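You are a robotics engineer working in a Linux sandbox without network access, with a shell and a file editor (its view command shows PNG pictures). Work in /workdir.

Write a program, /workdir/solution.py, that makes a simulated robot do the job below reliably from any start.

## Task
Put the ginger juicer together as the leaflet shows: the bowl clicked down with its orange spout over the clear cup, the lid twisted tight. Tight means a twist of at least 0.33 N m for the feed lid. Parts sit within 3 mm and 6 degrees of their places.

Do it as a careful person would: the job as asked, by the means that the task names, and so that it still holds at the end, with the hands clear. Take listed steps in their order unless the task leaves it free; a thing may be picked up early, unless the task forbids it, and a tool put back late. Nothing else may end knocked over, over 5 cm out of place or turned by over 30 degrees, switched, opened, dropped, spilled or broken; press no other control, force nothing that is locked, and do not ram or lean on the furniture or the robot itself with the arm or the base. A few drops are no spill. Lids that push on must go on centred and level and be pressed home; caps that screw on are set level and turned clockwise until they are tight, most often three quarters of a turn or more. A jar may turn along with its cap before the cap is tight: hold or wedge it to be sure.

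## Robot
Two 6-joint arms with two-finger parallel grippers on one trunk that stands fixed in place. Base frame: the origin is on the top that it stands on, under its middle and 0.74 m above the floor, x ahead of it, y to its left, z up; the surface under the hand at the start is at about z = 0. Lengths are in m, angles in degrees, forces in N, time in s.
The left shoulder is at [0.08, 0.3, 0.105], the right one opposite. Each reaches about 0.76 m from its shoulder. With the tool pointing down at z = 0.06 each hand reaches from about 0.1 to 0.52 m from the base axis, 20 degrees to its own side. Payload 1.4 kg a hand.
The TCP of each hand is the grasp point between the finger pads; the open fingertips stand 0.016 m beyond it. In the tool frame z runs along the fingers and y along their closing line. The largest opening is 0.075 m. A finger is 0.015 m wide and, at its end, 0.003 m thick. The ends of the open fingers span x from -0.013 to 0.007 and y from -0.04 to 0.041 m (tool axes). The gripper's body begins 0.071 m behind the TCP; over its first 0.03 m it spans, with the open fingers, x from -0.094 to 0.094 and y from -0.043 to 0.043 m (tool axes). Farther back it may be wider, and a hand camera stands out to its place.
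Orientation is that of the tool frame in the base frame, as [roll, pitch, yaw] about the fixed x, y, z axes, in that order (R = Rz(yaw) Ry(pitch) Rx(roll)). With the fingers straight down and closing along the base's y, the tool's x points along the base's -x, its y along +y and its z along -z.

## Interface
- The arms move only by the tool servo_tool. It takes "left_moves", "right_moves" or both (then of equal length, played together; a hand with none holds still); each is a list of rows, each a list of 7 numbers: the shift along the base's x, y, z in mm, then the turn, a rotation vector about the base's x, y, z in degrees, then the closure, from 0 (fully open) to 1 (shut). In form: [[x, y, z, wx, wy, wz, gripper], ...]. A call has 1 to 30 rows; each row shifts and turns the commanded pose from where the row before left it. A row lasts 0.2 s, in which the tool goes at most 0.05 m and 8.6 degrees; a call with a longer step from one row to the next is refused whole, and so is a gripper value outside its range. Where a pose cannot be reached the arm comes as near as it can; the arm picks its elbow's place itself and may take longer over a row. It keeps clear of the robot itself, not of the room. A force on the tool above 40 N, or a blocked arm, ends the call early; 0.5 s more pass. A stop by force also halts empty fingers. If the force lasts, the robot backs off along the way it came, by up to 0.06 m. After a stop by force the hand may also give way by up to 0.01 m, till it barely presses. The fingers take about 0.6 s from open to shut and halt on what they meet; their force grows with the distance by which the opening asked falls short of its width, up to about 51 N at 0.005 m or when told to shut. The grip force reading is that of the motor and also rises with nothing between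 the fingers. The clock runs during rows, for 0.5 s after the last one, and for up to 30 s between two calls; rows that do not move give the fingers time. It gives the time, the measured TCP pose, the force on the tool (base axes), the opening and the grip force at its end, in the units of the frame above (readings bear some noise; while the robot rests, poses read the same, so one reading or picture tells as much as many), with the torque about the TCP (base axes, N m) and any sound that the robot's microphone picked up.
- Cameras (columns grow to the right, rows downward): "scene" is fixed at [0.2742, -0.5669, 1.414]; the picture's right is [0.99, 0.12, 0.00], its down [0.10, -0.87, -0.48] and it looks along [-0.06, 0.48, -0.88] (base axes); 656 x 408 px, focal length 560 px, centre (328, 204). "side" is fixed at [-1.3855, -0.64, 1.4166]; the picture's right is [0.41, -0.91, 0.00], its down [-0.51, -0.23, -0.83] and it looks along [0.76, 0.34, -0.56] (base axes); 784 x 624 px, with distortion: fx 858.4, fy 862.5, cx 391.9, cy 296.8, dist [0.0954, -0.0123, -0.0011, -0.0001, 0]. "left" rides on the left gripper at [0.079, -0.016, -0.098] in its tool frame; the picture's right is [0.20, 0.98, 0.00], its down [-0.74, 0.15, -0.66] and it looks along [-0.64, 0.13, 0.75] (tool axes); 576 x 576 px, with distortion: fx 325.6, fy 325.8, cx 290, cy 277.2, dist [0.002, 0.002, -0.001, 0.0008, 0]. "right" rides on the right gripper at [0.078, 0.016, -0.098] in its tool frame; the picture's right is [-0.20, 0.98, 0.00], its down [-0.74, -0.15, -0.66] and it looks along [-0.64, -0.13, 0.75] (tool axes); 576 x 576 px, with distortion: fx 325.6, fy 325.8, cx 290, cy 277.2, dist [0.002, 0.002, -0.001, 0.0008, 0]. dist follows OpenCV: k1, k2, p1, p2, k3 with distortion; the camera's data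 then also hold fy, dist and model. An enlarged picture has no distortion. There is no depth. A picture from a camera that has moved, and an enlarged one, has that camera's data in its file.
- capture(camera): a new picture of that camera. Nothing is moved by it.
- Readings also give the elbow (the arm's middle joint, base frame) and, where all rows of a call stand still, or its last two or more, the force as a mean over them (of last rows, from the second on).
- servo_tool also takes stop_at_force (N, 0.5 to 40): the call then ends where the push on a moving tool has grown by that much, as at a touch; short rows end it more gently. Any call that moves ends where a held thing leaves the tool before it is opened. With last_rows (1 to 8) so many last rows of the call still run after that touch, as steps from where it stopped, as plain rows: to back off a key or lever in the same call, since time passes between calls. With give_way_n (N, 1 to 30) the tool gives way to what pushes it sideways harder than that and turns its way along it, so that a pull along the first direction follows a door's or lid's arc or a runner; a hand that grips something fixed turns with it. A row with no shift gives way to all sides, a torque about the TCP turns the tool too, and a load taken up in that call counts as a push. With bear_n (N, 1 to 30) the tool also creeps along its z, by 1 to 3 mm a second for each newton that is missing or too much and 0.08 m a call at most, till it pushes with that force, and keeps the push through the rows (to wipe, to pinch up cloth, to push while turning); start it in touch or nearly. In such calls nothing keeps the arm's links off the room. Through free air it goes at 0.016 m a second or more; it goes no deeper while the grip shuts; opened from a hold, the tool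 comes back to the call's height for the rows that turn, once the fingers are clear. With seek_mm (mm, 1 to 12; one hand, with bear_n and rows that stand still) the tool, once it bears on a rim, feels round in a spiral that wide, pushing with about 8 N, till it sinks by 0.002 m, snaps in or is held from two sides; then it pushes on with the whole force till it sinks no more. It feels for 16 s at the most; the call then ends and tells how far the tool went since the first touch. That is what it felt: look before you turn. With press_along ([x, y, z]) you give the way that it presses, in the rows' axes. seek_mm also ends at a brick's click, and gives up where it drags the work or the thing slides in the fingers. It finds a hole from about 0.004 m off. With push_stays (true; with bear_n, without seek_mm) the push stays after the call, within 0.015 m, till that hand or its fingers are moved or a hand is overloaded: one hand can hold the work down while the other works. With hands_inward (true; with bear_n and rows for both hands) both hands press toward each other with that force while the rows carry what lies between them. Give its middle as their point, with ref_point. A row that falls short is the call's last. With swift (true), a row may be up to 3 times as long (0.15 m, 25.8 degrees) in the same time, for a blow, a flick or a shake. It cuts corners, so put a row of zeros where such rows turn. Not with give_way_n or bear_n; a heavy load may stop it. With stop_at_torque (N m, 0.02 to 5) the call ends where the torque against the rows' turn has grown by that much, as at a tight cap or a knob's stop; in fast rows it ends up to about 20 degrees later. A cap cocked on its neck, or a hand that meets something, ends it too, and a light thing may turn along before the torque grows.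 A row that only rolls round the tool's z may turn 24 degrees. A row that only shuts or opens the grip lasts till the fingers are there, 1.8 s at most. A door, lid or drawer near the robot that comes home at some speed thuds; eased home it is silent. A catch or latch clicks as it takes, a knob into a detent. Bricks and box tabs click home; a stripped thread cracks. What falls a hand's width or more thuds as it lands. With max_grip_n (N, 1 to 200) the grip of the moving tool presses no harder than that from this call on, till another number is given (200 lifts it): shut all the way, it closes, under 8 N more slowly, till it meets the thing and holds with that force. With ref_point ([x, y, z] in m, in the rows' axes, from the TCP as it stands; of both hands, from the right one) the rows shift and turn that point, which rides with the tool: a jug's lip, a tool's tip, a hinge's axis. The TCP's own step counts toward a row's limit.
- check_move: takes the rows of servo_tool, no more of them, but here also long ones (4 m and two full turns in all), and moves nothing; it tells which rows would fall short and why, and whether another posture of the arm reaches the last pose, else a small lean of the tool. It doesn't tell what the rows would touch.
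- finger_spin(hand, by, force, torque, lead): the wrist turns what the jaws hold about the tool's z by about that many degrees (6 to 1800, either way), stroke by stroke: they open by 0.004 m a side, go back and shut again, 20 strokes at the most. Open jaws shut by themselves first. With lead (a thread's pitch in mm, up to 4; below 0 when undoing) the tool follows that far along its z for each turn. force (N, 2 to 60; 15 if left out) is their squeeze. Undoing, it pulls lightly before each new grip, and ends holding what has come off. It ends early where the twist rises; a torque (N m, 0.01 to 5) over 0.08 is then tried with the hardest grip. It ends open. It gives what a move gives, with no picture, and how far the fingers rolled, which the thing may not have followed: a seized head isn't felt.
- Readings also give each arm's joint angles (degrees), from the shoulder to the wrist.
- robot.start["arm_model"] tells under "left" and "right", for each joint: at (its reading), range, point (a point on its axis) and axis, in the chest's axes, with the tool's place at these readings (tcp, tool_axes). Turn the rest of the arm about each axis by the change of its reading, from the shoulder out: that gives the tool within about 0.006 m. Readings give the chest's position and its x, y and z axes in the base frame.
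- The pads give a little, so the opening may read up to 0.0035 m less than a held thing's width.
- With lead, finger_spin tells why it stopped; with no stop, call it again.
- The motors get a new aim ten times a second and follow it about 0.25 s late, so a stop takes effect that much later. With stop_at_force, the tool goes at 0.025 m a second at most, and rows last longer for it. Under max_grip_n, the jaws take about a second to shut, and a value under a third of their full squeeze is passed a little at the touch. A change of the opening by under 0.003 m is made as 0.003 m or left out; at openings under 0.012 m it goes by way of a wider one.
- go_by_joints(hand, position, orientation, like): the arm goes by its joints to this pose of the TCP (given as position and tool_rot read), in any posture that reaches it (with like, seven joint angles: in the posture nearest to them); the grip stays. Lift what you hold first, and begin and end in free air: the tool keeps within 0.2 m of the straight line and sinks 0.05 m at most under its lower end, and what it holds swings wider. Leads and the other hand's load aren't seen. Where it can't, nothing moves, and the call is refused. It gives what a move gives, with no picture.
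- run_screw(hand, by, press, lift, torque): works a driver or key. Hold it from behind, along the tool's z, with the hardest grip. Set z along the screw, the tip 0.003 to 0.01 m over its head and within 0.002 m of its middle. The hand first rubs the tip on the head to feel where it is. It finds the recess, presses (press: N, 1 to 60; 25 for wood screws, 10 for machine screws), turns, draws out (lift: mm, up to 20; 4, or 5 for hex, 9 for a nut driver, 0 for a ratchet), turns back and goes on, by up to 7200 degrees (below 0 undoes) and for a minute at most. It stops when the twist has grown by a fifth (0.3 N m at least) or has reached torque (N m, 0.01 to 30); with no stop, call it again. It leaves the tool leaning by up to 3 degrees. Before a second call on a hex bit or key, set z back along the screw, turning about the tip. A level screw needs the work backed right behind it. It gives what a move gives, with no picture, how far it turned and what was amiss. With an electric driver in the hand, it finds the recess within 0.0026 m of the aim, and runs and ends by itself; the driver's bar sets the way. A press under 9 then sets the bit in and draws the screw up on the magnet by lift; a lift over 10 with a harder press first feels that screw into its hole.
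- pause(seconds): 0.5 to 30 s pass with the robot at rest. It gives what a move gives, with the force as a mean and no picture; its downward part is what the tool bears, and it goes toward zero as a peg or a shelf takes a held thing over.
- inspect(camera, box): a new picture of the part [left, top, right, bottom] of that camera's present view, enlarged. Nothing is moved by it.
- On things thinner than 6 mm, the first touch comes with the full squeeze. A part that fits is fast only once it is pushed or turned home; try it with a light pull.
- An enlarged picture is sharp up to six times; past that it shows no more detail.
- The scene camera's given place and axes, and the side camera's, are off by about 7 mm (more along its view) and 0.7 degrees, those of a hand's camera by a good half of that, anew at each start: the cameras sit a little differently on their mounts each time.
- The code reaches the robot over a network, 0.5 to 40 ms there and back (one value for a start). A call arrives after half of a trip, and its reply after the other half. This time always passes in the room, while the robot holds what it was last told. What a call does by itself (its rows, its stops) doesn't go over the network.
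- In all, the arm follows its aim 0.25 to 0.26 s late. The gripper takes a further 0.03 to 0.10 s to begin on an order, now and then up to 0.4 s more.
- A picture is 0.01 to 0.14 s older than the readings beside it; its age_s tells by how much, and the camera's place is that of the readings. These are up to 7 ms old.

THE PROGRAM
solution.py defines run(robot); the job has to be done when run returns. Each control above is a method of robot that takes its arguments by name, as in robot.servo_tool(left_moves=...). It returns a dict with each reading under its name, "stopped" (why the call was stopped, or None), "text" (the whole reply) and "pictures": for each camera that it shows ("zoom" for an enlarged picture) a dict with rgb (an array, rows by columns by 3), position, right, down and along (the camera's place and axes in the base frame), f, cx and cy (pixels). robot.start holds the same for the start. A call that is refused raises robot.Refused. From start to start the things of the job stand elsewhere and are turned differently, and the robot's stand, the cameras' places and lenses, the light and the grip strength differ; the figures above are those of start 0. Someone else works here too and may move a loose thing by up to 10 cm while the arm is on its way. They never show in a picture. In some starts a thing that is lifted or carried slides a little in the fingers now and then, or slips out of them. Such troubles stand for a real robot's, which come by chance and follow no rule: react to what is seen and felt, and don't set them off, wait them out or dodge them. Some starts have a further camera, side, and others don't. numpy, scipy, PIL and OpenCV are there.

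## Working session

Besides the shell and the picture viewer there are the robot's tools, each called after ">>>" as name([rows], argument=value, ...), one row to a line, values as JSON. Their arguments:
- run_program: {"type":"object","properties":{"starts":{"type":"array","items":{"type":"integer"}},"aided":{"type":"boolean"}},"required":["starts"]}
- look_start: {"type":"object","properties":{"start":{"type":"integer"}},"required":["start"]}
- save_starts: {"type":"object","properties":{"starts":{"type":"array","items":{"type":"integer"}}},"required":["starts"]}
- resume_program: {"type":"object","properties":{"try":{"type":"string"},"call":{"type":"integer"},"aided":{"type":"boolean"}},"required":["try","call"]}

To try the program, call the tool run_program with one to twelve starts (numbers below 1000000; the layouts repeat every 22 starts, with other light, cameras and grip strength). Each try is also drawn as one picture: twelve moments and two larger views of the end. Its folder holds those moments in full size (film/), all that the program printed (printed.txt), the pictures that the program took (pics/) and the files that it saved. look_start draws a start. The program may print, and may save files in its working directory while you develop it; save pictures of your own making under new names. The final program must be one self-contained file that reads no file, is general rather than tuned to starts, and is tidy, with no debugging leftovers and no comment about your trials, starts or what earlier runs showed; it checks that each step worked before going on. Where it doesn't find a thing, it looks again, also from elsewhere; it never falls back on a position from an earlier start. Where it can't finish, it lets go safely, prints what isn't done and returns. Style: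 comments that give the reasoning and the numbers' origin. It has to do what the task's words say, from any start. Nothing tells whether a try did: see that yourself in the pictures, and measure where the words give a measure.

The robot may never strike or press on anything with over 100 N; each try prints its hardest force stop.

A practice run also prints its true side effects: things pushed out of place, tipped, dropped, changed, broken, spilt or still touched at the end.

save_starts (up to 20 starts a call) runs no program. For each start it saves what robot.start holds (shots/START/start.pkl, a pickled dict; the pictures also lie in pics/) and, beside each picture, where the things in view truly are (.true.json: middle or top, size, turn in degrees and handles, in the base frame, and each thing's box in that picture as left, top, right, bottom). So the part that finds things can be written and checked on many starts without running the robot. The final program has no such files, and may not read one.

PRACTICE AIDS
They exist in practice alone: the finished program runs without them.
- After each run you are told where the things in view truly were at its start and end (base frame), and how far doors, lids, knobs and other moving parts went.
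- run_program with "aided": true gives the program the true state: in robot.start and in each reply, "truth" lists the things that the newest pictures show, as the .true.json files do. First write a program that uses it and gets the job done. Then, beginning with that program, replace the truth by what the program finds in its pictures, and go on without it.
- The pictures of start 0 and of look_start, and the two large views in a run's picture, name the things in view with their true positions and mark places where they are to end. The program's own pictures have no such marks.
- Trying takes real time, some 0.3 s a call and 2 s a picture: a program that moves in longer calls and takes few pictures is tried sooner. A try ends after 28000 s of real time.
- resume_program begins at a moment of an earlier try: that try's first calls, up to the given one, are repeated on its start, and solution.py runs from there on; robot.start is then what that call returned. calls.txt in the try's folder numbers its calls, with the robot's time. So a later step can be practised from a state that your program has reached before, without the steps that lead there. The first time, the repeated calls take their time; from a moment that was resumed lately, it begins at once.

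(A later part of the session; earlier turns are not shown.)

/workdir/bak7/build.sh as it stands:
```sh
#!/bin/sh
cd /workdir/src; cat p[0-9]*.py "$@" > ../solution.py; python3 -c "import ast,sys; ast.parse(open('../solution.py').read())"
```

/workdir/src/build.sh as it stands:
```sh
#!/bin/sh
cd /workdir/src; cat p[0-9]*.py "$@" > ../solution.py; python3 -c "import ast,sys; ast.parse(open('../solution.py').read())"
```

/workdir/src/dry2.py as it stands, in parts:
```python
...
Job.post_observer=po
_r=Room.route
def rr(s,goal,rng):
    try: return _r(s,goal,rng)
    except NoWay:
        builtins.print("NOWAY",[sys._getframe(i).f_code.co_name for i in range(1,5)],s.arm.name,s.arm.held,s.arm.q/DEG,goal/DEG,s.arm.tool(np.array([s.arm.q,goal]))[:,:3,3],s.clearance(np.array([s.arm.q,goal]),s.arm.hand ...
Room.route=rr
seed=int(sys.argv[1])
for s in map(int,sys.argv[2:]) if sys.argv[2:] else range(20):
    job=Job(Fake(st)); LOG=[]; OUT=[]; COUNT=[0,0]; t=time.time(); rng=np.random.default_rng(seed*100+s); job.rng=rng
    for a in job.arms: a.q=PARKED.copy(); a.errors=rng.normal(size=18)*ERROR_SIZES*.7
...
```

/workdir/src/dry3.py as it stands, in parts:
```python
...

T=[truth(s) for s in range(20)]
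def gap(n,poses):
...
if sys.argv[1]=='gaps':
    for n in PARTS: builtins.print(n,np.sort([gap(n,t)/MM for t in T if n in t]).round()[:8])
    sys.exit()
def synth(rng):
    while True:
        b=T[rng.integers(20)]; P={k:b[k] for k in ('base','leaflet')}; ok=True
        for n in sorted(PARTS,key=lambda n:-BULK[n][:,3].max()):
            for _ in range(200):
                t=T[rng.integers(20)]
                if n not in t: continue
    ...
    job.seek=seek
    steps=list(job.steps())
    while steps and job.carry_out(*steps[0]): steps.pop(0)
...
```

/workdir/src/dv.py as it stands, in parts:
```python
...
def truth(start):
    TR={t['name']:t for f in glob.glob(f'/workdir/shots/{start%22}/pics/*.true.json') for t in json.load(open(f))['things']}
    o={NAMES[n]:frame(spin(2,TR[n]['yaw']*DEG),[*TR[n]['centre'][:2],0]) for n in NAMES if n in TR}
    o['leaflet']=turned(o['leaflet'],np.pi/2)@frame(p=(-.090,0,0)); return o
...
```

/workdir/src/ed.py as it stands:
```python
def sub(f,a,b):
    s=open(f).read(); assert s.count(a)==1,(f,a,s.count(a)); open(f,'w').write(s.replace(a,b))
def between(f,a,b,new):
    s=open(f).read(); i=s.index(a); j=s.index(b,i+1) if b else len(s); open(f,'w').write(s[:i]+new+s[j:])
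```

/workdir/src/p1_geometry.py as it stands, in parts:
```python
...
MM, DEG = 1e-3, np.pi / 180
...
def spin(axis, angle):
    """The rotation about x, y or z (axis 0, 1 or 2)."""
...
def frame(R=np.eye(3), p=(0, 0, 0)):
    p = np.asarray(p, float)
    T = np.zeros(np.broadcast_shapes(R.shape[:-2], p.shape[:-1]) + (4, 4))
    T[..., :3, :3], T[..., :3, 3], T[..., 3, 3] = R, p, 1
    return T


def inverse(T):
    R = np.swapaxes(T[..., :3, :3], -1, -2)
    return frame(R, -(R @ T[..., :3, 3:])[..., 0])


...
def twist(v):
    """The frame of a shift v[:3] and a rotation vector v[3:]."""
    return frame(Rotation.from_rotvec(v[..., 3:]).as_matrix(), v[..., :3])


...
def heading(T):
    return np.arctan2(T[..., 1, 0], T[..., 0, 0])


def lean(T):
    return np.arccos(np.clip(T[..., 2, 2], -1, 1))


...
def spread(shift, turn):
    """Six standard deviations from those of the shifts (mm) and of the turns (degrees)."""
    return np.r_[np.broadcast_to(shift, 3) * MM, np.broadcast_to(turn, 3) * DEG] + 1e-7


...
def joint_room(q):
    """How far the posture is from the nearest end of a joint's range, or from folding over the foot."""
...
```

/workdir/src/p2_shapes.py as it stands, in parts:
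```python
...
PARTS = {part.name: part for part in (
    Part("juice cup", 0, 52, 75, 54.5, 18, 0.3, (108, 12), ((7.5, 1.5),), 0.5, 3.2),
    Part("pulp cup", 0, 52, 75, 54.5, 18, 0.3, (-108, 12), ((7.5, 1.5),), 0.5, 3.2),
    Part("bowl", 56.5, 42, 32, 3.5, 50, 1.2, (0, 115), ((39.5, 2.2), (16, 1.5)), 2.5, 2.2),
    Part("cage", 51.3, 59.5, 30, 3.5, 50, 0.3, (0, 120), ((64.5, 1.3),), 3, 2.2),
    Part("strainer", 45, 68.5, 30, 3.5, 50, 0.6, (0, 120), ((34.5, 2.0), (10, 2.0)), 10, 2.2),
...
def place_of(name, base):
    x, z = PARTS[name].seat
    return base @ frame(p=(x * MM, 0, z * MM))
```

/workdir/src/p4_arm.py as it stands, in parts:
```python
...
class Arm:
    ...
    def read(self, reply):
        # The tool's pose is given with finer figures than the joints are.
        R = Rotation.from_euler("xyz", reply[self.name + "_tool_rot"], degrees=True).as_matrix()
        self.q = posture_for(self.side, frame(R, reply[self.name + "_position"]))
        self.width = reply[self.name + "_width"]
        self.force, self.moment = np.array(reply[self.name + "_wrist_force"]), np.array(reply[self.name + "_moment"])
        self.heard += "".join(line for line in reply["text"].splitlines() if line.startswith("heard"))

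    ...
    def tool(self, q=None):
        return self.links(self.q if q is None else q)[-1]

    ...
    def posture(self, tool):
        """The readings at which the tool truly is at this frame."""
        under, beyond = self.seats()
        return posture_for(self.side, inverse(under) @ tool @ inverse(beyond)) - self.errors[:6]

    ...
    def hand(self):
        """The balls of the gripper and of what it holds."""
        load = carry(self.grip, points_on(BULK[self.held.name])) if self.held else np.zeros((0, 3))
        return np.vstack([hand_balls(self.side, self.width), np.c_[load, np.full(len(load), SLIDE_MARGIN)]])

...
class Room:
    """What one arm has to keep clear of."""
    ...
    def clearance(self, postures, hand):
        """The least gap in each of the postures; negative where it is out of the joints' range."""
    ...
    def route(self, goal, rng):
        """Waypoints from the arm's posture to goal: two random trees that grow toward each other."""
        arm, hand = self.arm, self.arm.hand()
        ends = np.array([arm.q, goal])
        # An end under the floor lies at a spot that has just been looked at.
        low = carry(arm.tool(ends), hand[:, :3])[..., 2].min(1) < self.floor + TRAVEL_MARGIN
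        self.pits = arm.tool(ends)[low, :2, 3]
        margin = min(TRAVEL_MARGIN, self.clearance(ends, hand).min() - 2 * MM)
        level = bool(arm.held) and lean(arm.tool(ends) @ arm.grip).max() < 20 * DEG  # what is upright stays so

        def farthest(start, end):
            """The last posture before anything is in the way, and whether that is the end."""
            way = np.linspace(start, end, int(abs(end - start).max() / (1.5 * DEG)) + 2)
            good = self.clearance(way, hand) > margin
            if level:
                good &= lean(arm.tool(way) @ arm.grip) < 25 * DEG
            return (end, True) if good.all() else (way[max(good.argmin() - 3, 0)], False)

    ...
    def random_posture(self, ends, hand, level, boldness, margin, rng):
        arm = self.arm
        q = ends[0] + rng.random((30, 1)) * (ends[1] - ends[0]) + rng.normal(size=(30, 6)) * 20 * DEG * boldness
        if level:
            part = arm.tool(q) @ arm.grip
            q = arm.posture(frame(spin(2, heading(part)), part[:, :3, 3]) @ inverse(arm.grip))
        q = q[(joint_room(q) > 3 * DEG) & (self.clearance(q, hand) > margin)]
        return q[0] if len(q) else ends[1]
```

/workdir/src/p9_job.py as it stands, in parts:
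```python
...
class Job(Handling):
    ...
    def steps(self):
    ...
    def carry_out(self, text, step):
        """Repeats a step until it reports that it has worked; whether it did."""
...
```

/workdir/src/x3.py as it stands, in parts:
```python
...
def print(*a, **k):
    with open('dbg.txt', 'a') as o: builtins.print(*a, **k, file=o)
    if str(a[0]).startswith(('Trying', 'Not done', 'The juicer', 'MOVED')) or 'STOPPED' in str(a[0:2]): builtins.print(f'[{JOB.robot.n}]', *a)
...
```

```bash
cd /workdir/src; python3 - <<'EOF'
s=open('dry3.py').read()
s=s.replace('T=[truth(s)','''_r=Room.route
def rr(s,goal,rng):
    try: return _r(s,goal,rng)
    except NoWay:
        if os.environ.get('V'): builtins.print("NOWAY",[sys._getframe(i).f_code.co_name for i in range(1,5)],s.arm.name,s.arm.held and s.arm.held.name,(s.arm.q/DEG).round(),(goal/DEG).round(),s.arm.tool(np.array([s.arm.q,goal]))[:,:3,3].ravel(),s.clearance(np.array([s.arm.q,goal]),s.arm.hand()),(joint_room(np.array([s.arm.q,goal]))/DEG).round(1))
        raise
Room.route=rr
import os
T=[truth(s)''',1)
open('dry3.py','w').write(s)
EOF
export OMP_NUM_THREADS=1 OPENBLAS_NUM_THREADS=1; (V=1 python3 dry3.py 213 214 | head -4 | cut -c1-330) & V=1 python3 dry3.py 324 325 | head -4 | cut -c1-330; wait; V=1 python3 dry3.py 116 117 | head -4 | cut -c1-330
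```

```text
NOWAY ['travel', 'bring', 'put_down', 'mount'] left juice cup [-12. -42. 126.  84.  98.  26.] [70.  2. 83. 83. 93. -6.] [0.17  0.32  0.12  0.181 0.042 0.179] [-0.004  0.063] [3.6 4.6]
NOWAY ['travel', 'bring', 'put_down', 'put_aside'] left juice cup [-12. -42. 126.  84.  98.  26.] [70.  2. 83. 83. 93. -6.] [0.17  0.32  0.12  0.181 0.042 0.179] [-0.004  0.063] [3.6 4.6]
NOWAY ['travel', 'bring', 'put_down', 'put_aside'] left juice cup [-12. -42. 126.  84.  98.  26.] [70.  2. 83. 83. 93. -6.] [0.17  0.32  0.12  0.181 0.042 0.179] [-0.004  0.063] [3.6 4.6]
NOWAY ['travel', 'bring', 'put_down', 'put_aside'] left juice cup [-12. -42. 126.  84.  98.  26.] [70.  2. 83. 83. 93. -6.] [0.17  0.32  0.12  0.181 0.042 0.179] [-0.004  0.063] [3.6 4.6]
NOWAY ['travel', 'bring', 'put_down', 'mount'] left juice cup [-22. -25. 121.  85.  91.  30.] [ 57.  -4. 101.  85.  89.  60.] [0.169 0.328 0.138 0.146 0.105 0.165] [-0.     0.048] [3.3 3.5]
NOWAY ['travel', 'bring', 'put_down', 'put_aside'] left juice cup [-22. -25. 121.  85.  91.  30.] [ 57.  -4. 101.  85.  89.  60.] [0.169 0.328 0.138 0.146 0.105 0.165] [-0.     0.048] [3.3 3.5]
NOWAY ['travel', 'bring', 'put_down', 'put_aside'] left juice cup [-22. -25. 121.  85.  91.  30.] [ 57.  -4. 101.  85.  89.  60.] [0.169 0.328 0.138 0.146 0.105 0.165] [-0.     0.048] [3.3 3.5]
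NOWAY ['travel', 'bring', 'put_down', 'put_aside'] left juice cup [-22. -25. 121.  85.  91.  30.] [ 57.  -4. 101.  85.  89.  60.] [0.169 0.328 0.138 0.146 0.105 0.165] [-0.     0.048] [3.3 3.5]
NOWAY ['travel', 'bring', 'put_down', 'mount'] left juice cup [-47. -36. 125.  85.  96.  32.] [ 84.  20.  73.  84.  82. -59.] [ 0.15   0.37   0.133  0.117 -0.057  0.153] [0.007 0.036] [3.5 4. ]
NOWAY ['travel', 'go_to_first', 'face', 'post_observer'] left None [-50.   5.  75.  60.  90.   0.] [ 98. -27. 106.  81. 144.  27.] [0.326 0.604 0.254 0.163 0.112 0.252] [0.129 0.034] [28.   7.4]
NOWAY ['travel', 'go_to_first', 'face', 'post_observer'] left None [-50.   5.  75.  60.  90.   0.] [109. -36. 125.  79. 147. -24.] [0.326 0.604 0.254 0.171 0.149 0.217] [0.129 0.028] [28.   8.5]
116 LEFT [] 42s  1 ['Trying to set the juice cup in its place: no free way for the left arm.']
```

```bash
cd /workdir/src; cat > /tmp/e.py <<'EOF'
from ed import *
sub('p4_arm.py', '''        level = bool(arm.held) and lean(arm.tool(ends) @ arm.grip).max() < 20 * DEG  # what is upright stays so
''', '''        # What is upright stays so. It is empty, so it may lean the more, the longer no way is found.
        level = bool(arm.held) and lean(arm.tool(ends) @ arm.grip).max() < 20 * DEG
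''')
sub('p4_arm.py', '''good &= lean(arm.tool(way) @ arm.grip) < 25 * DEG''', '''good &= lean(arm.tool(way) @ arm.grip) < (25 + count / 6) * DEG''')
sub('p4_arm.py', '''            q = arm.posture(frame(spin(2, heading(part)), part[:, :3, 3]) @ inverse(arm.grip))
''', '''            leaning = twist(rng.normal(size=(30, 6)) * spread(0, (12, 12, 0)) * boldness)
            q = arm.posture(frame(spin(2, heading(part)), part[:, :3, 3]) @ leaning @ inverse(arm.grip))
''')
EOF
PYTHONPATH=. python3 /tmp/e.py; ./build.sh; export OMP_NUM_THREADS=1 OPENBLAS_NUM_THREADS=1; (V=1 python3 dry3.py 213 214 | head -4 | cut -c1-330) & V=1 python3 dry3.py 324 325 | head -4 | cut -c1-330; wait; V=1 python3 dry3.py 116 117 | head -4 | cut -c1-330 & V=1 python3 dry3.py 321 322 | head -8 | cut -c1-330; wait
```

```text
NOWAY ['travel', 'go_to_first', 'face', 'post_observer'] left None [-50.   5.  75.  60.  90.   0.] [ 82. -32. 122.  75. 138.  36.] [0.333 0.621 0.218 0.202 0.171 0.154] [0.097 0.024] [28.  12.6]
324 LEFT [] 26s  0 []
NOWAY ['travel', 'park', 'park_both', 'clear_hands'] left None [ -4. -21. 123.  50.  56. -42.] [-50.   5.  75.  60.  90.   0.] [0.326 0.258 0.146 0.304 0.605 0.257] [0.018 0.013] [28.6 28. ]
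213 LEFT [] 27s  0 []
116 LEFT [] 26s  0 []
321 LEFT [] 35s  0 []
```

```bash
cd /workdir/src; python3 - <<'EOF'
s=open('dry3.py').read()
a=s.index('    steps=list(job.steps())')
s=s[:a]+'''    for n in PARTS:
        if n==moved: break
        job.poses[n]=place_of(n,job.poses['base']); job.mounted.append(n)
    ok=job.carry_out(moved,partial(job.mount,PARTS[moved])) and job.carry_out('clear',job.clear_hands)
    builtins.print(s,'OK' if ok else 'FAIL',moved,P0[moved][:2,3].round(3),P0['base'][1,3],f'{time.time()-t:.0f}s','NOOBS'*('NO OBSERVER' in OUT),len(LOG),LOG[-1:])
    if not ok: pickle.dump((job.poses,P0,moved),open(f'/tmp/synth{s}.pkl','wb'))
    sys.stdout.flush()
'''
open('dry4.py','w').write(s)
EOF
export OMP_NUM_THREADS=1 OPENBLAS_NUM_THREADS=1; timeout 560 python3 dry4.py 1000 1900 > /tmp/dA.txt 2>&1 & timeout 560 python3 dry4.py 2000 2900 > /tmp/dB.txt 2>&1; wait; cat /tmp/dA.txt /tmp/dB.txt | wc -l; cat /tmp/dA.txt /tmp/dB.txt | grep -v "OK.*s  0 \[\]" | cut -c1-200
```

```text
505
1222 OK lid [ 0.464 -0.133] 0.145 1s NOOBS 0 []
2154 FAIL juice cup [0.144 0.26 ] 0.145 2s  10 ['Trying to juice cup: no grip is free for the juice cup.']
2246 FAIL pulp cup [ 0.153 -0.322] -0.055 2s  10 ['Trying to pulp cup: no grip is free for the pulp cup.']
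```

```bash
cd /workdir; ls; ls src; wc -l src/p*.py; cat src/final.sh src/build.sh src/go.sh
```

```text
bak5
bak6
bak7
bak8
dev
pics
runs
shots
solution.py
src
start0
build.sh
dev.py
dev_survey.py
dry.py
dry2.py
dry3.py
dry4.py
dv.py
ed.py
final.sh
go.sh
p1_geometry.py
p2_shapes.py
p3_vision.py
p4_arm.py
p5_scene.py
p6_plan.py
p7_cell.py
p8_job.py
p9_job.py
rep.sh
show.py
t1.py
t10.py
t11.py
t12.py
t13.py
t14.py
t15.py
t16.py
t17.py
t18.py
t19.py
t2.py
t20.py
t21.py
t22.py
t23.py
t24.py
t25.py
t26.py
t27.py
t28.py
t29.py
t3.py
t30.py
t31.py
t32.py
t4.py
t5.py
t6.py
t7.py
t8.py
t9.py
unused.py
x1.py
x2.py
x3.py
x4.py
   231 src/p1_geometry.py
   230 src/p2_shapes.py
   254 src/p3_vision.py
   292 src/p4_arm.py
   197 src/p5_scene.py
   129 src/p6_plan.py
   193 src/p7_cell.py
   206 src/p8_job.py
   238 src/p9_job.py
  1970 total
#!/bin/sh
cd /workdir/src; cat p[0-9]*.py | grep -v '#DEV' > ../solution.py; python3 -c "import ast; ast.parse(open('../solution.py').read())"; wc ../solution.py
#!/bin/sh
cd /workdir/src; cat p[0-9]*.py "$@" > ../solution.py; python3 -c "import ast,sys; ast.parse(open('../solution.py').read())"
#!/bin/sh
# usage: [X=x4.py] go.sh [run call]
cd /workdir/src; ./build.sh dev.py x3.py $X; if [ -n "$1" ]; then echo "STATE = '$(ls /workdir/runs/$1*/state_$2.pkl)'" >> ../solution.py; else echo "STATE = None" >> ../solution.py; fi; tail -1 ../solution.py
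```

```bash
cd /workdir/src; cat p1_geometry.py p2_shapes.py
```

```text
"""Puts the ginger juicer together, in the order of its leaflet.

The arms' readings are off by degrees, and the parts fit with a play of 1 to 2 mm. So everything
is measured with the two hand cameras, by laying the parts' known outlines over the edges in the
pictures. The base serves as the gauge from which each arm's errors are learnt. While one hand
sets a part in, the other hand's camera watches from the side.

Lengths are in metres and angles in radians; tables of shapes are written in millimetres.
A frame is a 4 x 4 matrix. Most functions also take arrays of frames or postures.
"""
from contextlib import suppress
from copy import copy
from dataclasses import dataclass, replace
from functools import partial

import cv2
import numpy as np
from scipy.optimize import least_squares
from scipy.spatial.transform import Rotation

MM, DEG = 1e-3, np.pi / 180
UP = np.array([0.0, 0.0, 1.0])


class Trouble(Exception):
    """A step did not work; the message says what was seen or felt."""


class NoWay(Trouble):
    """A move was not begun, since no way for it was found."""


# ---------------------------------------------------------------------------------------------
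# Frames
# ---------------------------------------------------------------------------------------------

def spin(axis, angle):
    """The rotation about x, y or z (axis 0, 1 or 2)."""
    angle = np.asarray(angle, float)
    i, j = (axis + 1) % 3, (axis + 2) % 3
    R = np.zeros(angle.shape + (3, 3))
    R[..., axis, axis] = 1
    R[..., i, i] = R[..., j, j] = np.cos(angle)
    R[..., j, i], R[..., i, j] = np.sin(angle), -np.sin(angle)
    return R


def frame(R=np.eye(3), p=(0, 0, 0)):
    p = np.asarray(p, float)
    T = np.zeros(np.broadcast_shapes(R.shape[:-2], p.shape[:-1]) + (4, 4))
    T[..., :3, :3], T[..., :3, 3], T[..., 3, 3] = R, p, 1
    return T


def inverse(T):
    R = np.swapaxes(T[..., :3, :3], -1, -2)
    return frame(R, -(R @ T[..., :3, 3:])[..., 0])


def carry(T, points):
    """Points given in frame T, in the frame that T is given in."""
    return points @ np.swapaxes(T[..., :3, :3], -1, -2) + T[..., None, :3, 3]


def twist(v):
    """The frame of a shift v[:3] and a rotation vector v[3:]."""
    return frame(Rotation.from_rotvec(v[..., 3:]).as_matrix(), v[..., :3])


def untwist(T):
    return np.concatenate([T[..., :3, 3], Rotation.from_matrix(T[..., :3, :3]).as_rotvec()], -1)


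def raised(T, height):
    return frame(p=np.multiply.outer(height, UP)) @ T


def turned(T, angle):
    """T turned about its own z."""
    return T @ frame(spin(2, angle))


def heading(T):
    return np.arctan2(T[..., 1, 0], T[..., 0, 0])


def lean(T):
    return np.arccos(np.clip(T[..., 2, 2], -1, 1))


def standing(T):
    """T set upright on the table."""
    return frame(spin(2, heading(T)), T[..., :3, 3] * [1, 1, 0])


def on_table(T):
    """Whether a part at T stands upright on the table; the base's plate is 12 mm high."""
    return T[2, 3] < 6 * MM and lean(T) < 5 * DEG


def tipped(T):
    return lean(T) > 45 * DEG


def wrap(angle):
    return (angle + np.pi) % (2 * np.pi) - np.pi


def length(v):
    return np.linalg.norm(v, axis=-1)


def unit(v):
    return v / np.maximum(length(v), 1e-12)[..., None]


def squared_distances(a, b):
    """From each of the points a to each of the points b."""
    return abs((a ** 2).sum(-1)[..., None] + (b ** 2).sum(-1)[..., None, :] - 2 * a @ np.swapaxes(b, -1, -2))


def grid(*axes):
    """All combinations of the given values, one to a row."""
    return np.stack(np.meshgrid(*axes, indexing="ij"), -1).reshape(-1, len(axes)).astype(float)


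def spread(shift, turn):
    """Six standard deviations from those of the shifts (mm) and of the turns (degrees)."""
    return np.r_[np.broadcast_to(shift, 3) * MM, np.broadcast_to(turn, 3) * DEG] + 1e-7


# ---------------------------------------------------------------------------------------------
# The arm's build. Lengths and ranges are those of robot.start["arm_model"]; side is 1 for the
# left arm and -1 for its mirror image. A posture q holds the six joints that move.
# ---------------------------------------------------------------------------------------------

SHOULDER_OFFSET, UPPER_ARM, FOREARM, WRIST = 0.02, 0.264, np.array([0.245, 0, 0.060]), 0.074
TCP_FROM_WRIST = np.array([0.044, 0.0, 0.1663])
# The elbow (third) and the wrist's yaw (fifth) are kept from where the arm is singular.
JOINT_RANGE = np.array([[-148, -70, 22, -88, 20, -118], [173, 118, 175, 88, 160, 118]]) * DEG


def foot(side):
    return np.array([0.06, 0.3 * side, 0.105])


def link_frames(side, q):
    """The frames of the upper arm, the forearm, the wrist and the tool."""
    q = np.moveaxis(q, -1, 0)
    upper = frame(spin(2, -side * q[0]), foot(side)) @ frame(spin(1, q[1]), (SHOULDER_OFFSET, 0, 0))
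    fore = upper @ frame(spin(1, q[2] - np.pi / 2), (0, 0, UPPER_ARM))
    wrist = fore @ frame(spin(1, q[3]), FOREARM)
    roll = spin(2, side * (q[4] - np.pi / 2)) @ spin(0, -side * q[5]) @ spin(1, np.pi / 2)
    return upper, fore, wrist, wrist @ frame(roll, (WRIST, 0, 0)) @ frame(p=TCP_FROM_WRIST)


def posture_for(side, T):
    """The posture that puts the tool at T; NaN where it is out of reach."""
    R = T[..., :3, :3]
    x, y, z = np.moveaxis(T[..., :3, 3] - R @ TCP_FROM_WRIST - foot(side), -1, 0)
    azimuth = np.arctan2(y, x)
    # What is left of the rotation is pitch (joints 2 to 4), yaw (joint 5) and roll (joint 6).
    M = spin(2, -azimuth) @ R @ spin(1, -np.pi / 2)
    pitch = wrap(np.arctan2(-M[..., 2, 0], M[..., 0, 0]) - np.pi / 2) + np.pi / 2
    yaw = np.arcsin(np.clip(M[..., 1, 0], -1, 1))
    roll = np.arctan2(-M[..., 1, 2], M[..., 1, 1])
    out, up = np.hypot(x, y) - SHOULDER_OFFSET - WRIST * np.cos(pitch), z + WRIST * np.sin(pitch)
    a, b, c = UPPER_ARM, length(FOREARM), np.hypot(out, up)
    with np.errstate(invalid="ignore"):
        shoulder = np.arctan2(out, up) - np.arccos((a * a + c * c - b * b) / (2 * a * c))
        elbow = np.pi - np.arccos((a * a + b * b - c * c) / (2 * a * b))
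    elbow = elbow + np.arctan2(FOREARM[2], FOREARM[0])
    return np.stack([-side * azimuth, shoulder, elbow, pitch - shoulder - elbow + np.pi / 2,
                     np.pi / 2 + side * yaw, -side * roll], -1)


def joint_room(q):
    """How far the posture is from the nearest end of a joint's range, or from folding over the foot."""
    slope = q[..., 1] + q[..., 2] - np.pi / 2
    out = (SHOULDER_OFFSET + UPPER_ARM * np.sin(q[..., 1]) + FOREARM[0] * np.cos(slope)
           + FOREARM[2] * np.sin(slope) + WRIST * np.cos(slope + q[..., 3]))
    # With the wrist within 0.08 m of the first joint's axis, that joint is nearly singular.
    room = np.minimum(np.minimum(q - JOINT_RANGE[0], JOINT_RANGE[1] - q).min(-1), (out - 0.08) / UPPER_ARM)
    return np.nan_to_num(room, nan=-np.pi)


def tool_axes(azimuth, tilt):
    """Fingers down, swung by tilt toward the azimuth; they close level, the camera is on the low side."""
    return spin(2, azimuth) @ spin(1, np.pi - tilt)


def camera_mount(side):
    """The hand camera's frame (right, down, along) in the tool frame, as the robot gives it."""
    along = unit(np.array([-0.643, 0.133 * side, 0.754]))
    down = unit(np.cross(along, [0.2026 * side, 0.979, 0]))
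    return frame(np.c_[np.cross(down, along), down, along], (0.0785, -0.0164 * side, -0.0976))


# Cross sections of a finger, measured in pictures: z, least x, most x, thickness (tool frame).
FINGER = np.array([(15, -6, 8, 2.5), (-12.5, -26, 8, 6.4), (-34, -46, 8, 15.5),
                   (-48, -93, 8, 21.5), (-71, -93, 5, 25)]) * MM
FULL_WIDTH = 0.075


def finger_corners(width, levels=FINGER[:, 0]):
    """The corners of both fingers' cross sections at these z: (finger, level, corner, xyz)."""
    back, front, thick = (np.interp(-levels, -FINGER[:, 0], FINGER[:, k]) for k in (1, 2, 3))
    one = np.array([[x, width / 2 + y, levels] for x in (back, front) for y in (0 * thick, thick)])
    one = one.transpose(2, 0, 1)
    return np.array([one, one * [1, -1, 1]])


def ball_chain(start, end, radius, count):
    return np.c_[np.linspace(start, end, count), np.full(count, radius)] * MM


def hand_balls(side, width):
    """Balls (x, y, z, radius) that stand for the gripper and its camera, in the tool frame."""
    corners = finger_corners(width, np.array([15, 8, 0, -12, -24, -36, -48, -66]) * MM)
    points = np.vstack([corners.reshape(-1, 3), (corners[:, 4:, 1] + corners[:, 4:, 3]).reshape(-1, 3) / 2])
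    body = np.c_[grid([-80, -44, -8], [-34, 0, 34], [-76]), np.full(9, 17)] * MM
    camera = ball_chain((30, -8 * side, -95), (84, -17 * side, -103), 0, 3)
    camera[:, 3] = np.array([12, 12, 27]) * MM
    return np.vstack([np.c_[points, np.zeros(len(points))], body, camera,
                      ball_chain((-44, 0, -110), (-44, 0, -170), 36, 3)])


# Balls for the upper arm, the forearm and the wrist, in their frames.
LINK_BALLS = (ball_chain((0, 0, 0), (0, 0, 264), 45, 6),
              ball_chain((45, 0, 55), (245, 0, 60), 42, 5),
              ball_chain((37, 0, 0), (74, 0, 0), 42, 2))


# ---------------------------------------------------------------------------------------------
# The things' shapes, measured in enlarged pictures from many sides
# ---------------------------------------------------------------------------------------------

# A tint weighs red, green and blue so that a body comes out higher than what lies behind it.
DARK, PALE, RUDDY, BROWN, CLEAR = (-1, -1, -1), (1, 0, 0), (1, -1, 0), (1, -1.45, 0), (0, 0, 0)


class Lathed:
    """A body of revolution about the z of frame `at`.

    profile: corners (radius, z), counter-clockwise, so that the outside is met going up.
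    quiet:   corners that make no edge in a picture.
    rough:   sides whose silhouette is not the profile's.
    gap:     half the width of a cut right through the body along x.
    """

    def __init__(self, profile, tint, at=np.eye(4), quiet=(), rough=(), gap=0):
        self.profile = np.array(profile, float) * MM
        self.tint, self.at, self.quiet, self.rough, self.gap = tint, at, quiet, rough, gap * MM
        self.sides = np.roll(self.profile, -1, 0) - self.profile
        self.normals = unit(self.sides[:, ::-1] * [1, -1])

    def edges(self, eye, step):
        """Points on the rims and flanks seen from eye: place, tangent, normal, whether on the silhouette."""
        eye = carry(inverse(self.at), eye[None])[0]
        eye_radius, eye_angle = max(length(eye[:2]), 1e-6), np.arctan2(eye[1], eye[0])
        rows = [np.zeros((0, 9))]  # radius, z, angle; tangent (out, up, around); normal (out, up); silhouette
        for i, (corner, side, normal) in enumerate(zip(self.profile, self.sides, self.normals)):
            if corner[0] > 0 and i not in self.quiet:
                count = max(8, int(2 * np.pi * corner[0] / step))
                rim = np.tile(np.r_[corner, 0, 0, 0, 1, unit(normal + self.normals[i - 1]), 0], (count, 1))
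                rim[:, 2] = (np.arange(count) + 0.37 * i) * 2 * np.pi / count
                to_eye = np.c_[eye_radius * np.cos(rim[:, 2] - eye_angle), np.full(count, eye[2])] - corner
                rim[:, 8] = (to_eye @ normal > 0) != (to_eye @ self.normals[i - 1] > 0)
                rows.append(rim)
            if normal[0] > 0.2 and i not in self.rough:
                # The silhouette lies where the line of sight is square to the normal.
                cos = (normal @ corner - normal[1] * eye[2]) / (normal[0] * eye_radius)
                count = round(length(side) / step)
                for sign in (-1, 1) if abs(cos) < 0.98 and count else ():
                    line = np.tile(np.r_[corner, eye_angle + sign * np.arccos(cos), unit(side), 0, normal, 1],
                                   (count, 1))
                    line[:, :2] += np.outer((np.arange(count) + 0.5) / count, side)
                    rows.append(line)
        rows = np.vstack(rows)
        rows = rows[abs(rows[:, 0] * np.sin(rows[:, 2])) >= self.gap]
        r, z, angle, out, up, around, n_out, n_up, silhouette = rows.T
        c, s, R = np.cos(angle), np.sin(angle), self.at[:3, :3].T
        return (carry(self.at, np.c_[r * c, r * s, z]),
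                np.c_[out * c - around * s, out * s + around * c, up] @ R,
                np.c_[n_out * c, n_out * s, n_up] @ R, silhouette > 0)

    def hides(self, points, eye):
        """Whether the line from each point to the eye crosses one of the profile's cones."""
        if self.tint == CLEAR:
            return np.zeros(len(points), bool)
        local = carry(inverse(self.at), np.vstack([points, eye]))
        (x, y, z), (dx, dy, dz) = local[:-1].T[..., None], (local[-1] - local[:-1]).T[..., None]
        (r0, z0), (dr, rise) = self.profile.T, self.sides.T
        rise = np.where(rise == 0, 2e-5, rise)  # a flat ring is taken as a very flat cone
        e, f = r0 + dr / rise * (z - z0), dr / rise * dz
        a, b, c = dx * dx + dy * dy - f * f, x * dx + y * dy - e * f, x * x + y * y - e * e
        with np.errstate(invalid="ignore", divide="ignore"):
            t = (-b + np.multiply.outer([-1, 1], np.sqrt(b * b - a * c))) / a
        u = (z + t * dz - z0) / rise
        return ((t > 0) & (t < 1) & (u >= 0) & (u <= 1)).any((0, 2))


class Slab:
    """A flat thing with a clockwise outline in the xy plane of frame `at`; it hides nothing."""

    def __init__(self, outline, thickness, tint, at=np.eye(4)):
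        self.corners, self.thickness = np.array(outline, float) * MM, thickness * MM
        self.tint, self.at = tint, at

    def edges(self, eye, step):
        eye = carry(inverse(self.at), eye[None])[0]
        rows = []
        for start, end in zip(self.corners, np.roll(self.corners, -1, 0)):
            along = unit(end - start)
            normal = np.array([-along[1], along[0]])
            # The silhouette is the lower edge on the near side and the upper edge on the far side.
            z, up = (0.3 * MM, -1) if (eye[:2] - start) @ normal > 0 else (self.thickness - 0.4 * MM, 1)
            count = max(1, round(length(end - start) / step))
            rows += [[*(start + u * (end - start)), z, *along, 0, *normal, up]
                     for u in (np.arange(count) + 0.5) / count]
        rows, R = np.array(rows), self.at[:3, :3].T
        return carry(self.at, rows[:, :3]), rows[:, 3:6] @ R, unit(rows[:, 6:]) @ R, np.ones(len(rows), bool)

    def hides(self, points, eye):
        return np.zeros(len(points), bool)


def tube(inner, outer, low, high, tint, **options):
    return Lathed([(outer, low), (outer, high), (inner, high), (inner, low)], tint, **options)


def spout(sign, tint):
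    return Lathed([(0, 58), (7.3, 58), (7.3, 100), (0, 100)], tint, quiet=(1, 2),
                  at=frame(spin(1, sign * np.pi / 2), (0, 0, 10 * MM)))


RING_OFFSET = 108 * MM  # from the base's axis to each cup's ring; the orange one lies toward +x
CUP = [(0, 0), (25.8, 0), (28.5, 80), (25.8, 80), (23.5, 2), (0, 2)]
PLATE_QUARTER = np.array([(48, 76), (56, 74.5), (125, 50), (135, 45), (142, 37), (146, 24)])
PLATE_HALF = np.vstack([PLATE_QUARTER, PLATE_QUARTER[::-1] * [1, -1]])
MOTOR = Lathed([(0, 12), (68.2, 12), (64.8, 115), (0, 115)], PALE, quiet=(2,))
BOWL = [tube(55, 58, 5, 66, CLEAR, quiet=(0, 3)),
        Lathed([(9.5, 0), (58, 0), (58, 5), (34.5, 5), (34.5, 11), (31.5, 11), (31.5, 5), (9.5, 5)],
               DARK, quiet=(0, 3, 6))]
SPOUTS = [spout(1, RUDDY), spout(-1, DARK)]
LEAFLET_WIDTH, LEAFLET_SLOPE, LEAFLET_LEAN = 424, 302, 28.3 * DEG

# Every shape stands on z = 0 about its own z axis. The bowl's orange spout points along +x.
SHAPES = {
    "motor": [MOTOR, tube(59.5, 64.7, 115, 127.5, DARK)],
    "base": [MOTOR, tube(59.5, 64.7, 115, 127.5, DARK, gap=14),
             Slab(np.vstack([PLATE_HALF, -PLATE_HALF]), 12, DARK),
             tube(28, 31.5, 12, 16, CLEAR, quiet=(0, 3), at=frame(p=(RING_OFFSET, 0, 0))),
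             tube(28, 31.5, 12, 16, CLEAR, quiet=(0, 3), at=frame(p=(-RING_OFFSET, 0, 0)))],
    "juice cup": [Lathed(CUP, CLEAR)],
    "pulp cup": [Lathed(CUP, DARK, quiet=(4,))],
    "round of the bowl": BOWL,
    "spouts": SPOUTS,
    "bowl": BOWL + SPOUTS,
    "cage": [tube(48.9, 53.8, 0, 8, RUDDY), tube(48.9, 53.8, 60, 70, RUDDY)],
    "strainer": [Lathed([(9, 0), (30, 0), (30, 10), (45.5, 62), (47, 62), (47, 80), (43, 80), (43, 62),
                         (27, 10), (27, 3), (9, 3)], DARK, quiet=(0, 3, 9))],
    "auger": [Lathed([(0, 0), (23, 0), (30.4, 54), (26, 61), (9, 63), (9, 82), (0, 82)], BROWN, rough=(1,))],
    "lid": [Lathed([(59.5, 0), (62.5, 0), (62.5, 36.5), (24.2, 46.5), (24.2, 100), (21.2, 100),
                    (21.2, 43), (59.5, 33)], PALE, quiet=(0, 7))],
    "pusher": [Lathed([(0, 0), (19, 0), (19, 55), (24, 55), (24, 61), (13, 61), (14.4, 80.4), (12, 83),
                       (0, 83)], DARK, quiet=(2,))],
    # The printed face rises from the leaflet's y axis and leans back toward +x.
    "leaflet": [Slab(grid([0, LEAFLET_SLOPE], [-LEAFLET_WIDTH / 2, LEAFLET_WIDTH / 2])[[0, 1, 3, 2]], 0.7, PALE,
                     at=frame(spin(1, LEAFLET_LEAN - np.pi / 2)))],
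}

# For keeping clear, each thing is a set of tubes along its z: x, y, inner and outer radius, z from, z to.
BULK = {name: np.array(tubes, float) * MM for name, tubes in {
    # The robot's own stand: each arm's foot on its plate, the camera mast, and all behind it, where the mast leans.
    "stand": [(60, y, 0, 48, 0, 130) for y in (-300, 300)] + [(58, y, 0, 42, 0, 12) for y in (-362, -238, 238, 362)]
             + [(0, 0, 0, 52, 0, 90), (-20, 0, 0, 45, 0, 300), (-290, 0, 0, 260, 0, 900)],
    "base": [(0, 0, 0, 68, 0, 115), (0, 0, 59, 66, 115, 128), (0, 0, 0, 8, 115, 151),
             (-100, 0, 0, 55, 0, 16), (100, 0, 0, 55, 0, 16), (-35, 0, 0, 76, 0, 12), (35, 0, 0, 76, 0, 12)],
    "juice cup": [(0, 0, 25, 28.5, 0, 80)],
    "pulp cup": [(0, 0, 25, 28.5, 0, 80)],
    "bowl": [(0, 0, 55, 58, 0, 66), (0, 0, 0, 58, 0, 11)]
            + [(x, 0, 0, 10, 0, 18) for x in (-100, -84, -68, 68, 84, 100)],
    "cage": [(0, 0, 49, 54, 0, 70)],
    "strainer": [(0, 0, 43, 47, 62, 80), (0, 0, 0, 45, 0, 55)],
    "auger": [(0, 0, 0, 33, 0, 57), (0, 0, 0, 26, 57, 62), (0, 0, 0, 9, 62, 82)],
    "lid": [(0, 0, 0, 62.5, 0, 40), (0, 0, 0, 45, 40, 46), (0, 0, 0, 24.2, 46, 100)],
    "pusher": [(0, 0, 0, 19, 0, 55), (0, 0, 0, 24, 55, 61), (0, 0, 0, 14.4, 61, 83)],
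}.items()}
STAND = {"stand": np.eye(4)}


def height_of(name):
    return BULK[name][:, 5].max()


def middle_of(name):
    return frame(p=height_of(name) / 2 * UP)


def upside_down(name):
    return frame(spin(0, np.pi), height_of(name) * UP)


def points_on(tubes):
    """Points on the outside of some tubes."""
    points = []
    for x, y, _, radius, low, high in tubes:
        angle, z = grid(np.linspace(0, 2 * np.pi, 3 + int(radius / (6 * MM)), endpoint=False),
                        np.linspace(low, high, 1 + int(np.ceil((high - low) / (40 * MM))))).T
        points.append(np.c_[x + radius * np.cos(angle), y + radius * np.sin(angle), z])
    return np.vstack(points)


def lowest(name, pose):
    return carry(pose, points_on(BULK[name]))[:, 2].min()


@dataclass
class Part:
    """How a loose part is held and where it belongs; lengths in mm, forces in N."""
    name: str
    wall: float     # radius of the wall that is pinched; 0 where the fingers span the part
    tips: float     # height on the part down to which the fingertips reach
    opening: float  # of the fingers as they come and go
    width: float    # what the opening reads with the part held
    force: float    # of the grip
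    weight: float
    seat: tuple     # x and z of its place in the base's frame
    gates: tuple    # heights over its place, just short of a tight spot, each with how well it is lined up there
    drop: float     # the height over its place at which it is let go
    slant: float    # the most that it may seem to lean when in its place, in degrees
    swing: int = 0  # by how many times 10 degrees it may have to be turned either way to go in
    tilt: int = 70  # by how many degrees at most the fingers are tilted from its axis
    by_foot: bool = False  # whether it is held from its lower end; tips is then counted from its top


# In the leaflet's order. The cage and the strainer stand only 9 and 10 mm proud of what surrounds
# them, so the fingers may reach no deeper. The lid's seat is the start of its thread. The strainer
# and the lid are let go just over their last tight spot: free, they centre themselves from 2.5 mm off.
# A part that rests on a rim leans by 3 degrees, a cup by 4.4; the auger's flights blur its lean.
PARTS = {part.name: part for part in (
    Part("juice cup", 0, 52, 75, 54.5, 18, 0.3, (108, 12), ((7.5, 1.5),), 0.5, 3.2),
    Part("pulp cup", 0, 52, 75, 54.5, 18, 0.3, (-108, 12), ((7.5, 1.5),), 0.5, 3.2),
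    Part("bowl", 56.5, 42, 32, 3.5, 50, 1.2, (0, 115), ((39.5, 2.2), (16, 1.5)), 2.5, 2.2),
    Part("cage", 51.3, 59.5, 30, 3.5, 50, 0.3, (0, 120), ((64.5, 1.3),), 3, 2.2),
    Part("strainer", 45, 68.5, 30, 3.5, 50, 0.6, (0, 120), ((34.5, 2.0), (10, 2.0)), 10, 2.2),
    Part("auger", 0, 65, 44, 17, 50, 2.0, (0, 124), ((30.5, 2.0),), 1, 6, swing=3),
    Part("lid", 0, 70, 75, 47.5, 50, 1.0, (0, 175), ((7, 1.3),), 7, 2.2),
    Part("pusher", 0, 65.5, 56, 27, 40, 0.5, (0, 216.5), ((58.5, 2.0),), 1.5, 3.2))}
# The bowl clicks only under a push through its middle: with the fingertips on its floor, astride the shaft.
BOWL_FLOOR = replace(PARTS["bowl"], wall=0, tips=5, opening=36)
# A part that has tipped over needs steeper grips, but on all except the cups a shoulder is soon in the way.
TIPPED = {name: replace(part, tilt=130 if "cup" in name else 95) for name, part in PARTS.items()}
BY_THE_FOOT = {name: replace(TIPPED[name], wall=0, tips=tips, opening=75, width=width, by_foot=True)
               for name, tips, width in (("juice cup", 52, 53), ("pulp cup", 52, 53), ("strainer", 71, 59))}


def place_of(name, base):
    x, z = PARTS[name].seat
    return base @ frame(p=(x * MM, 0, z * MM))
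```

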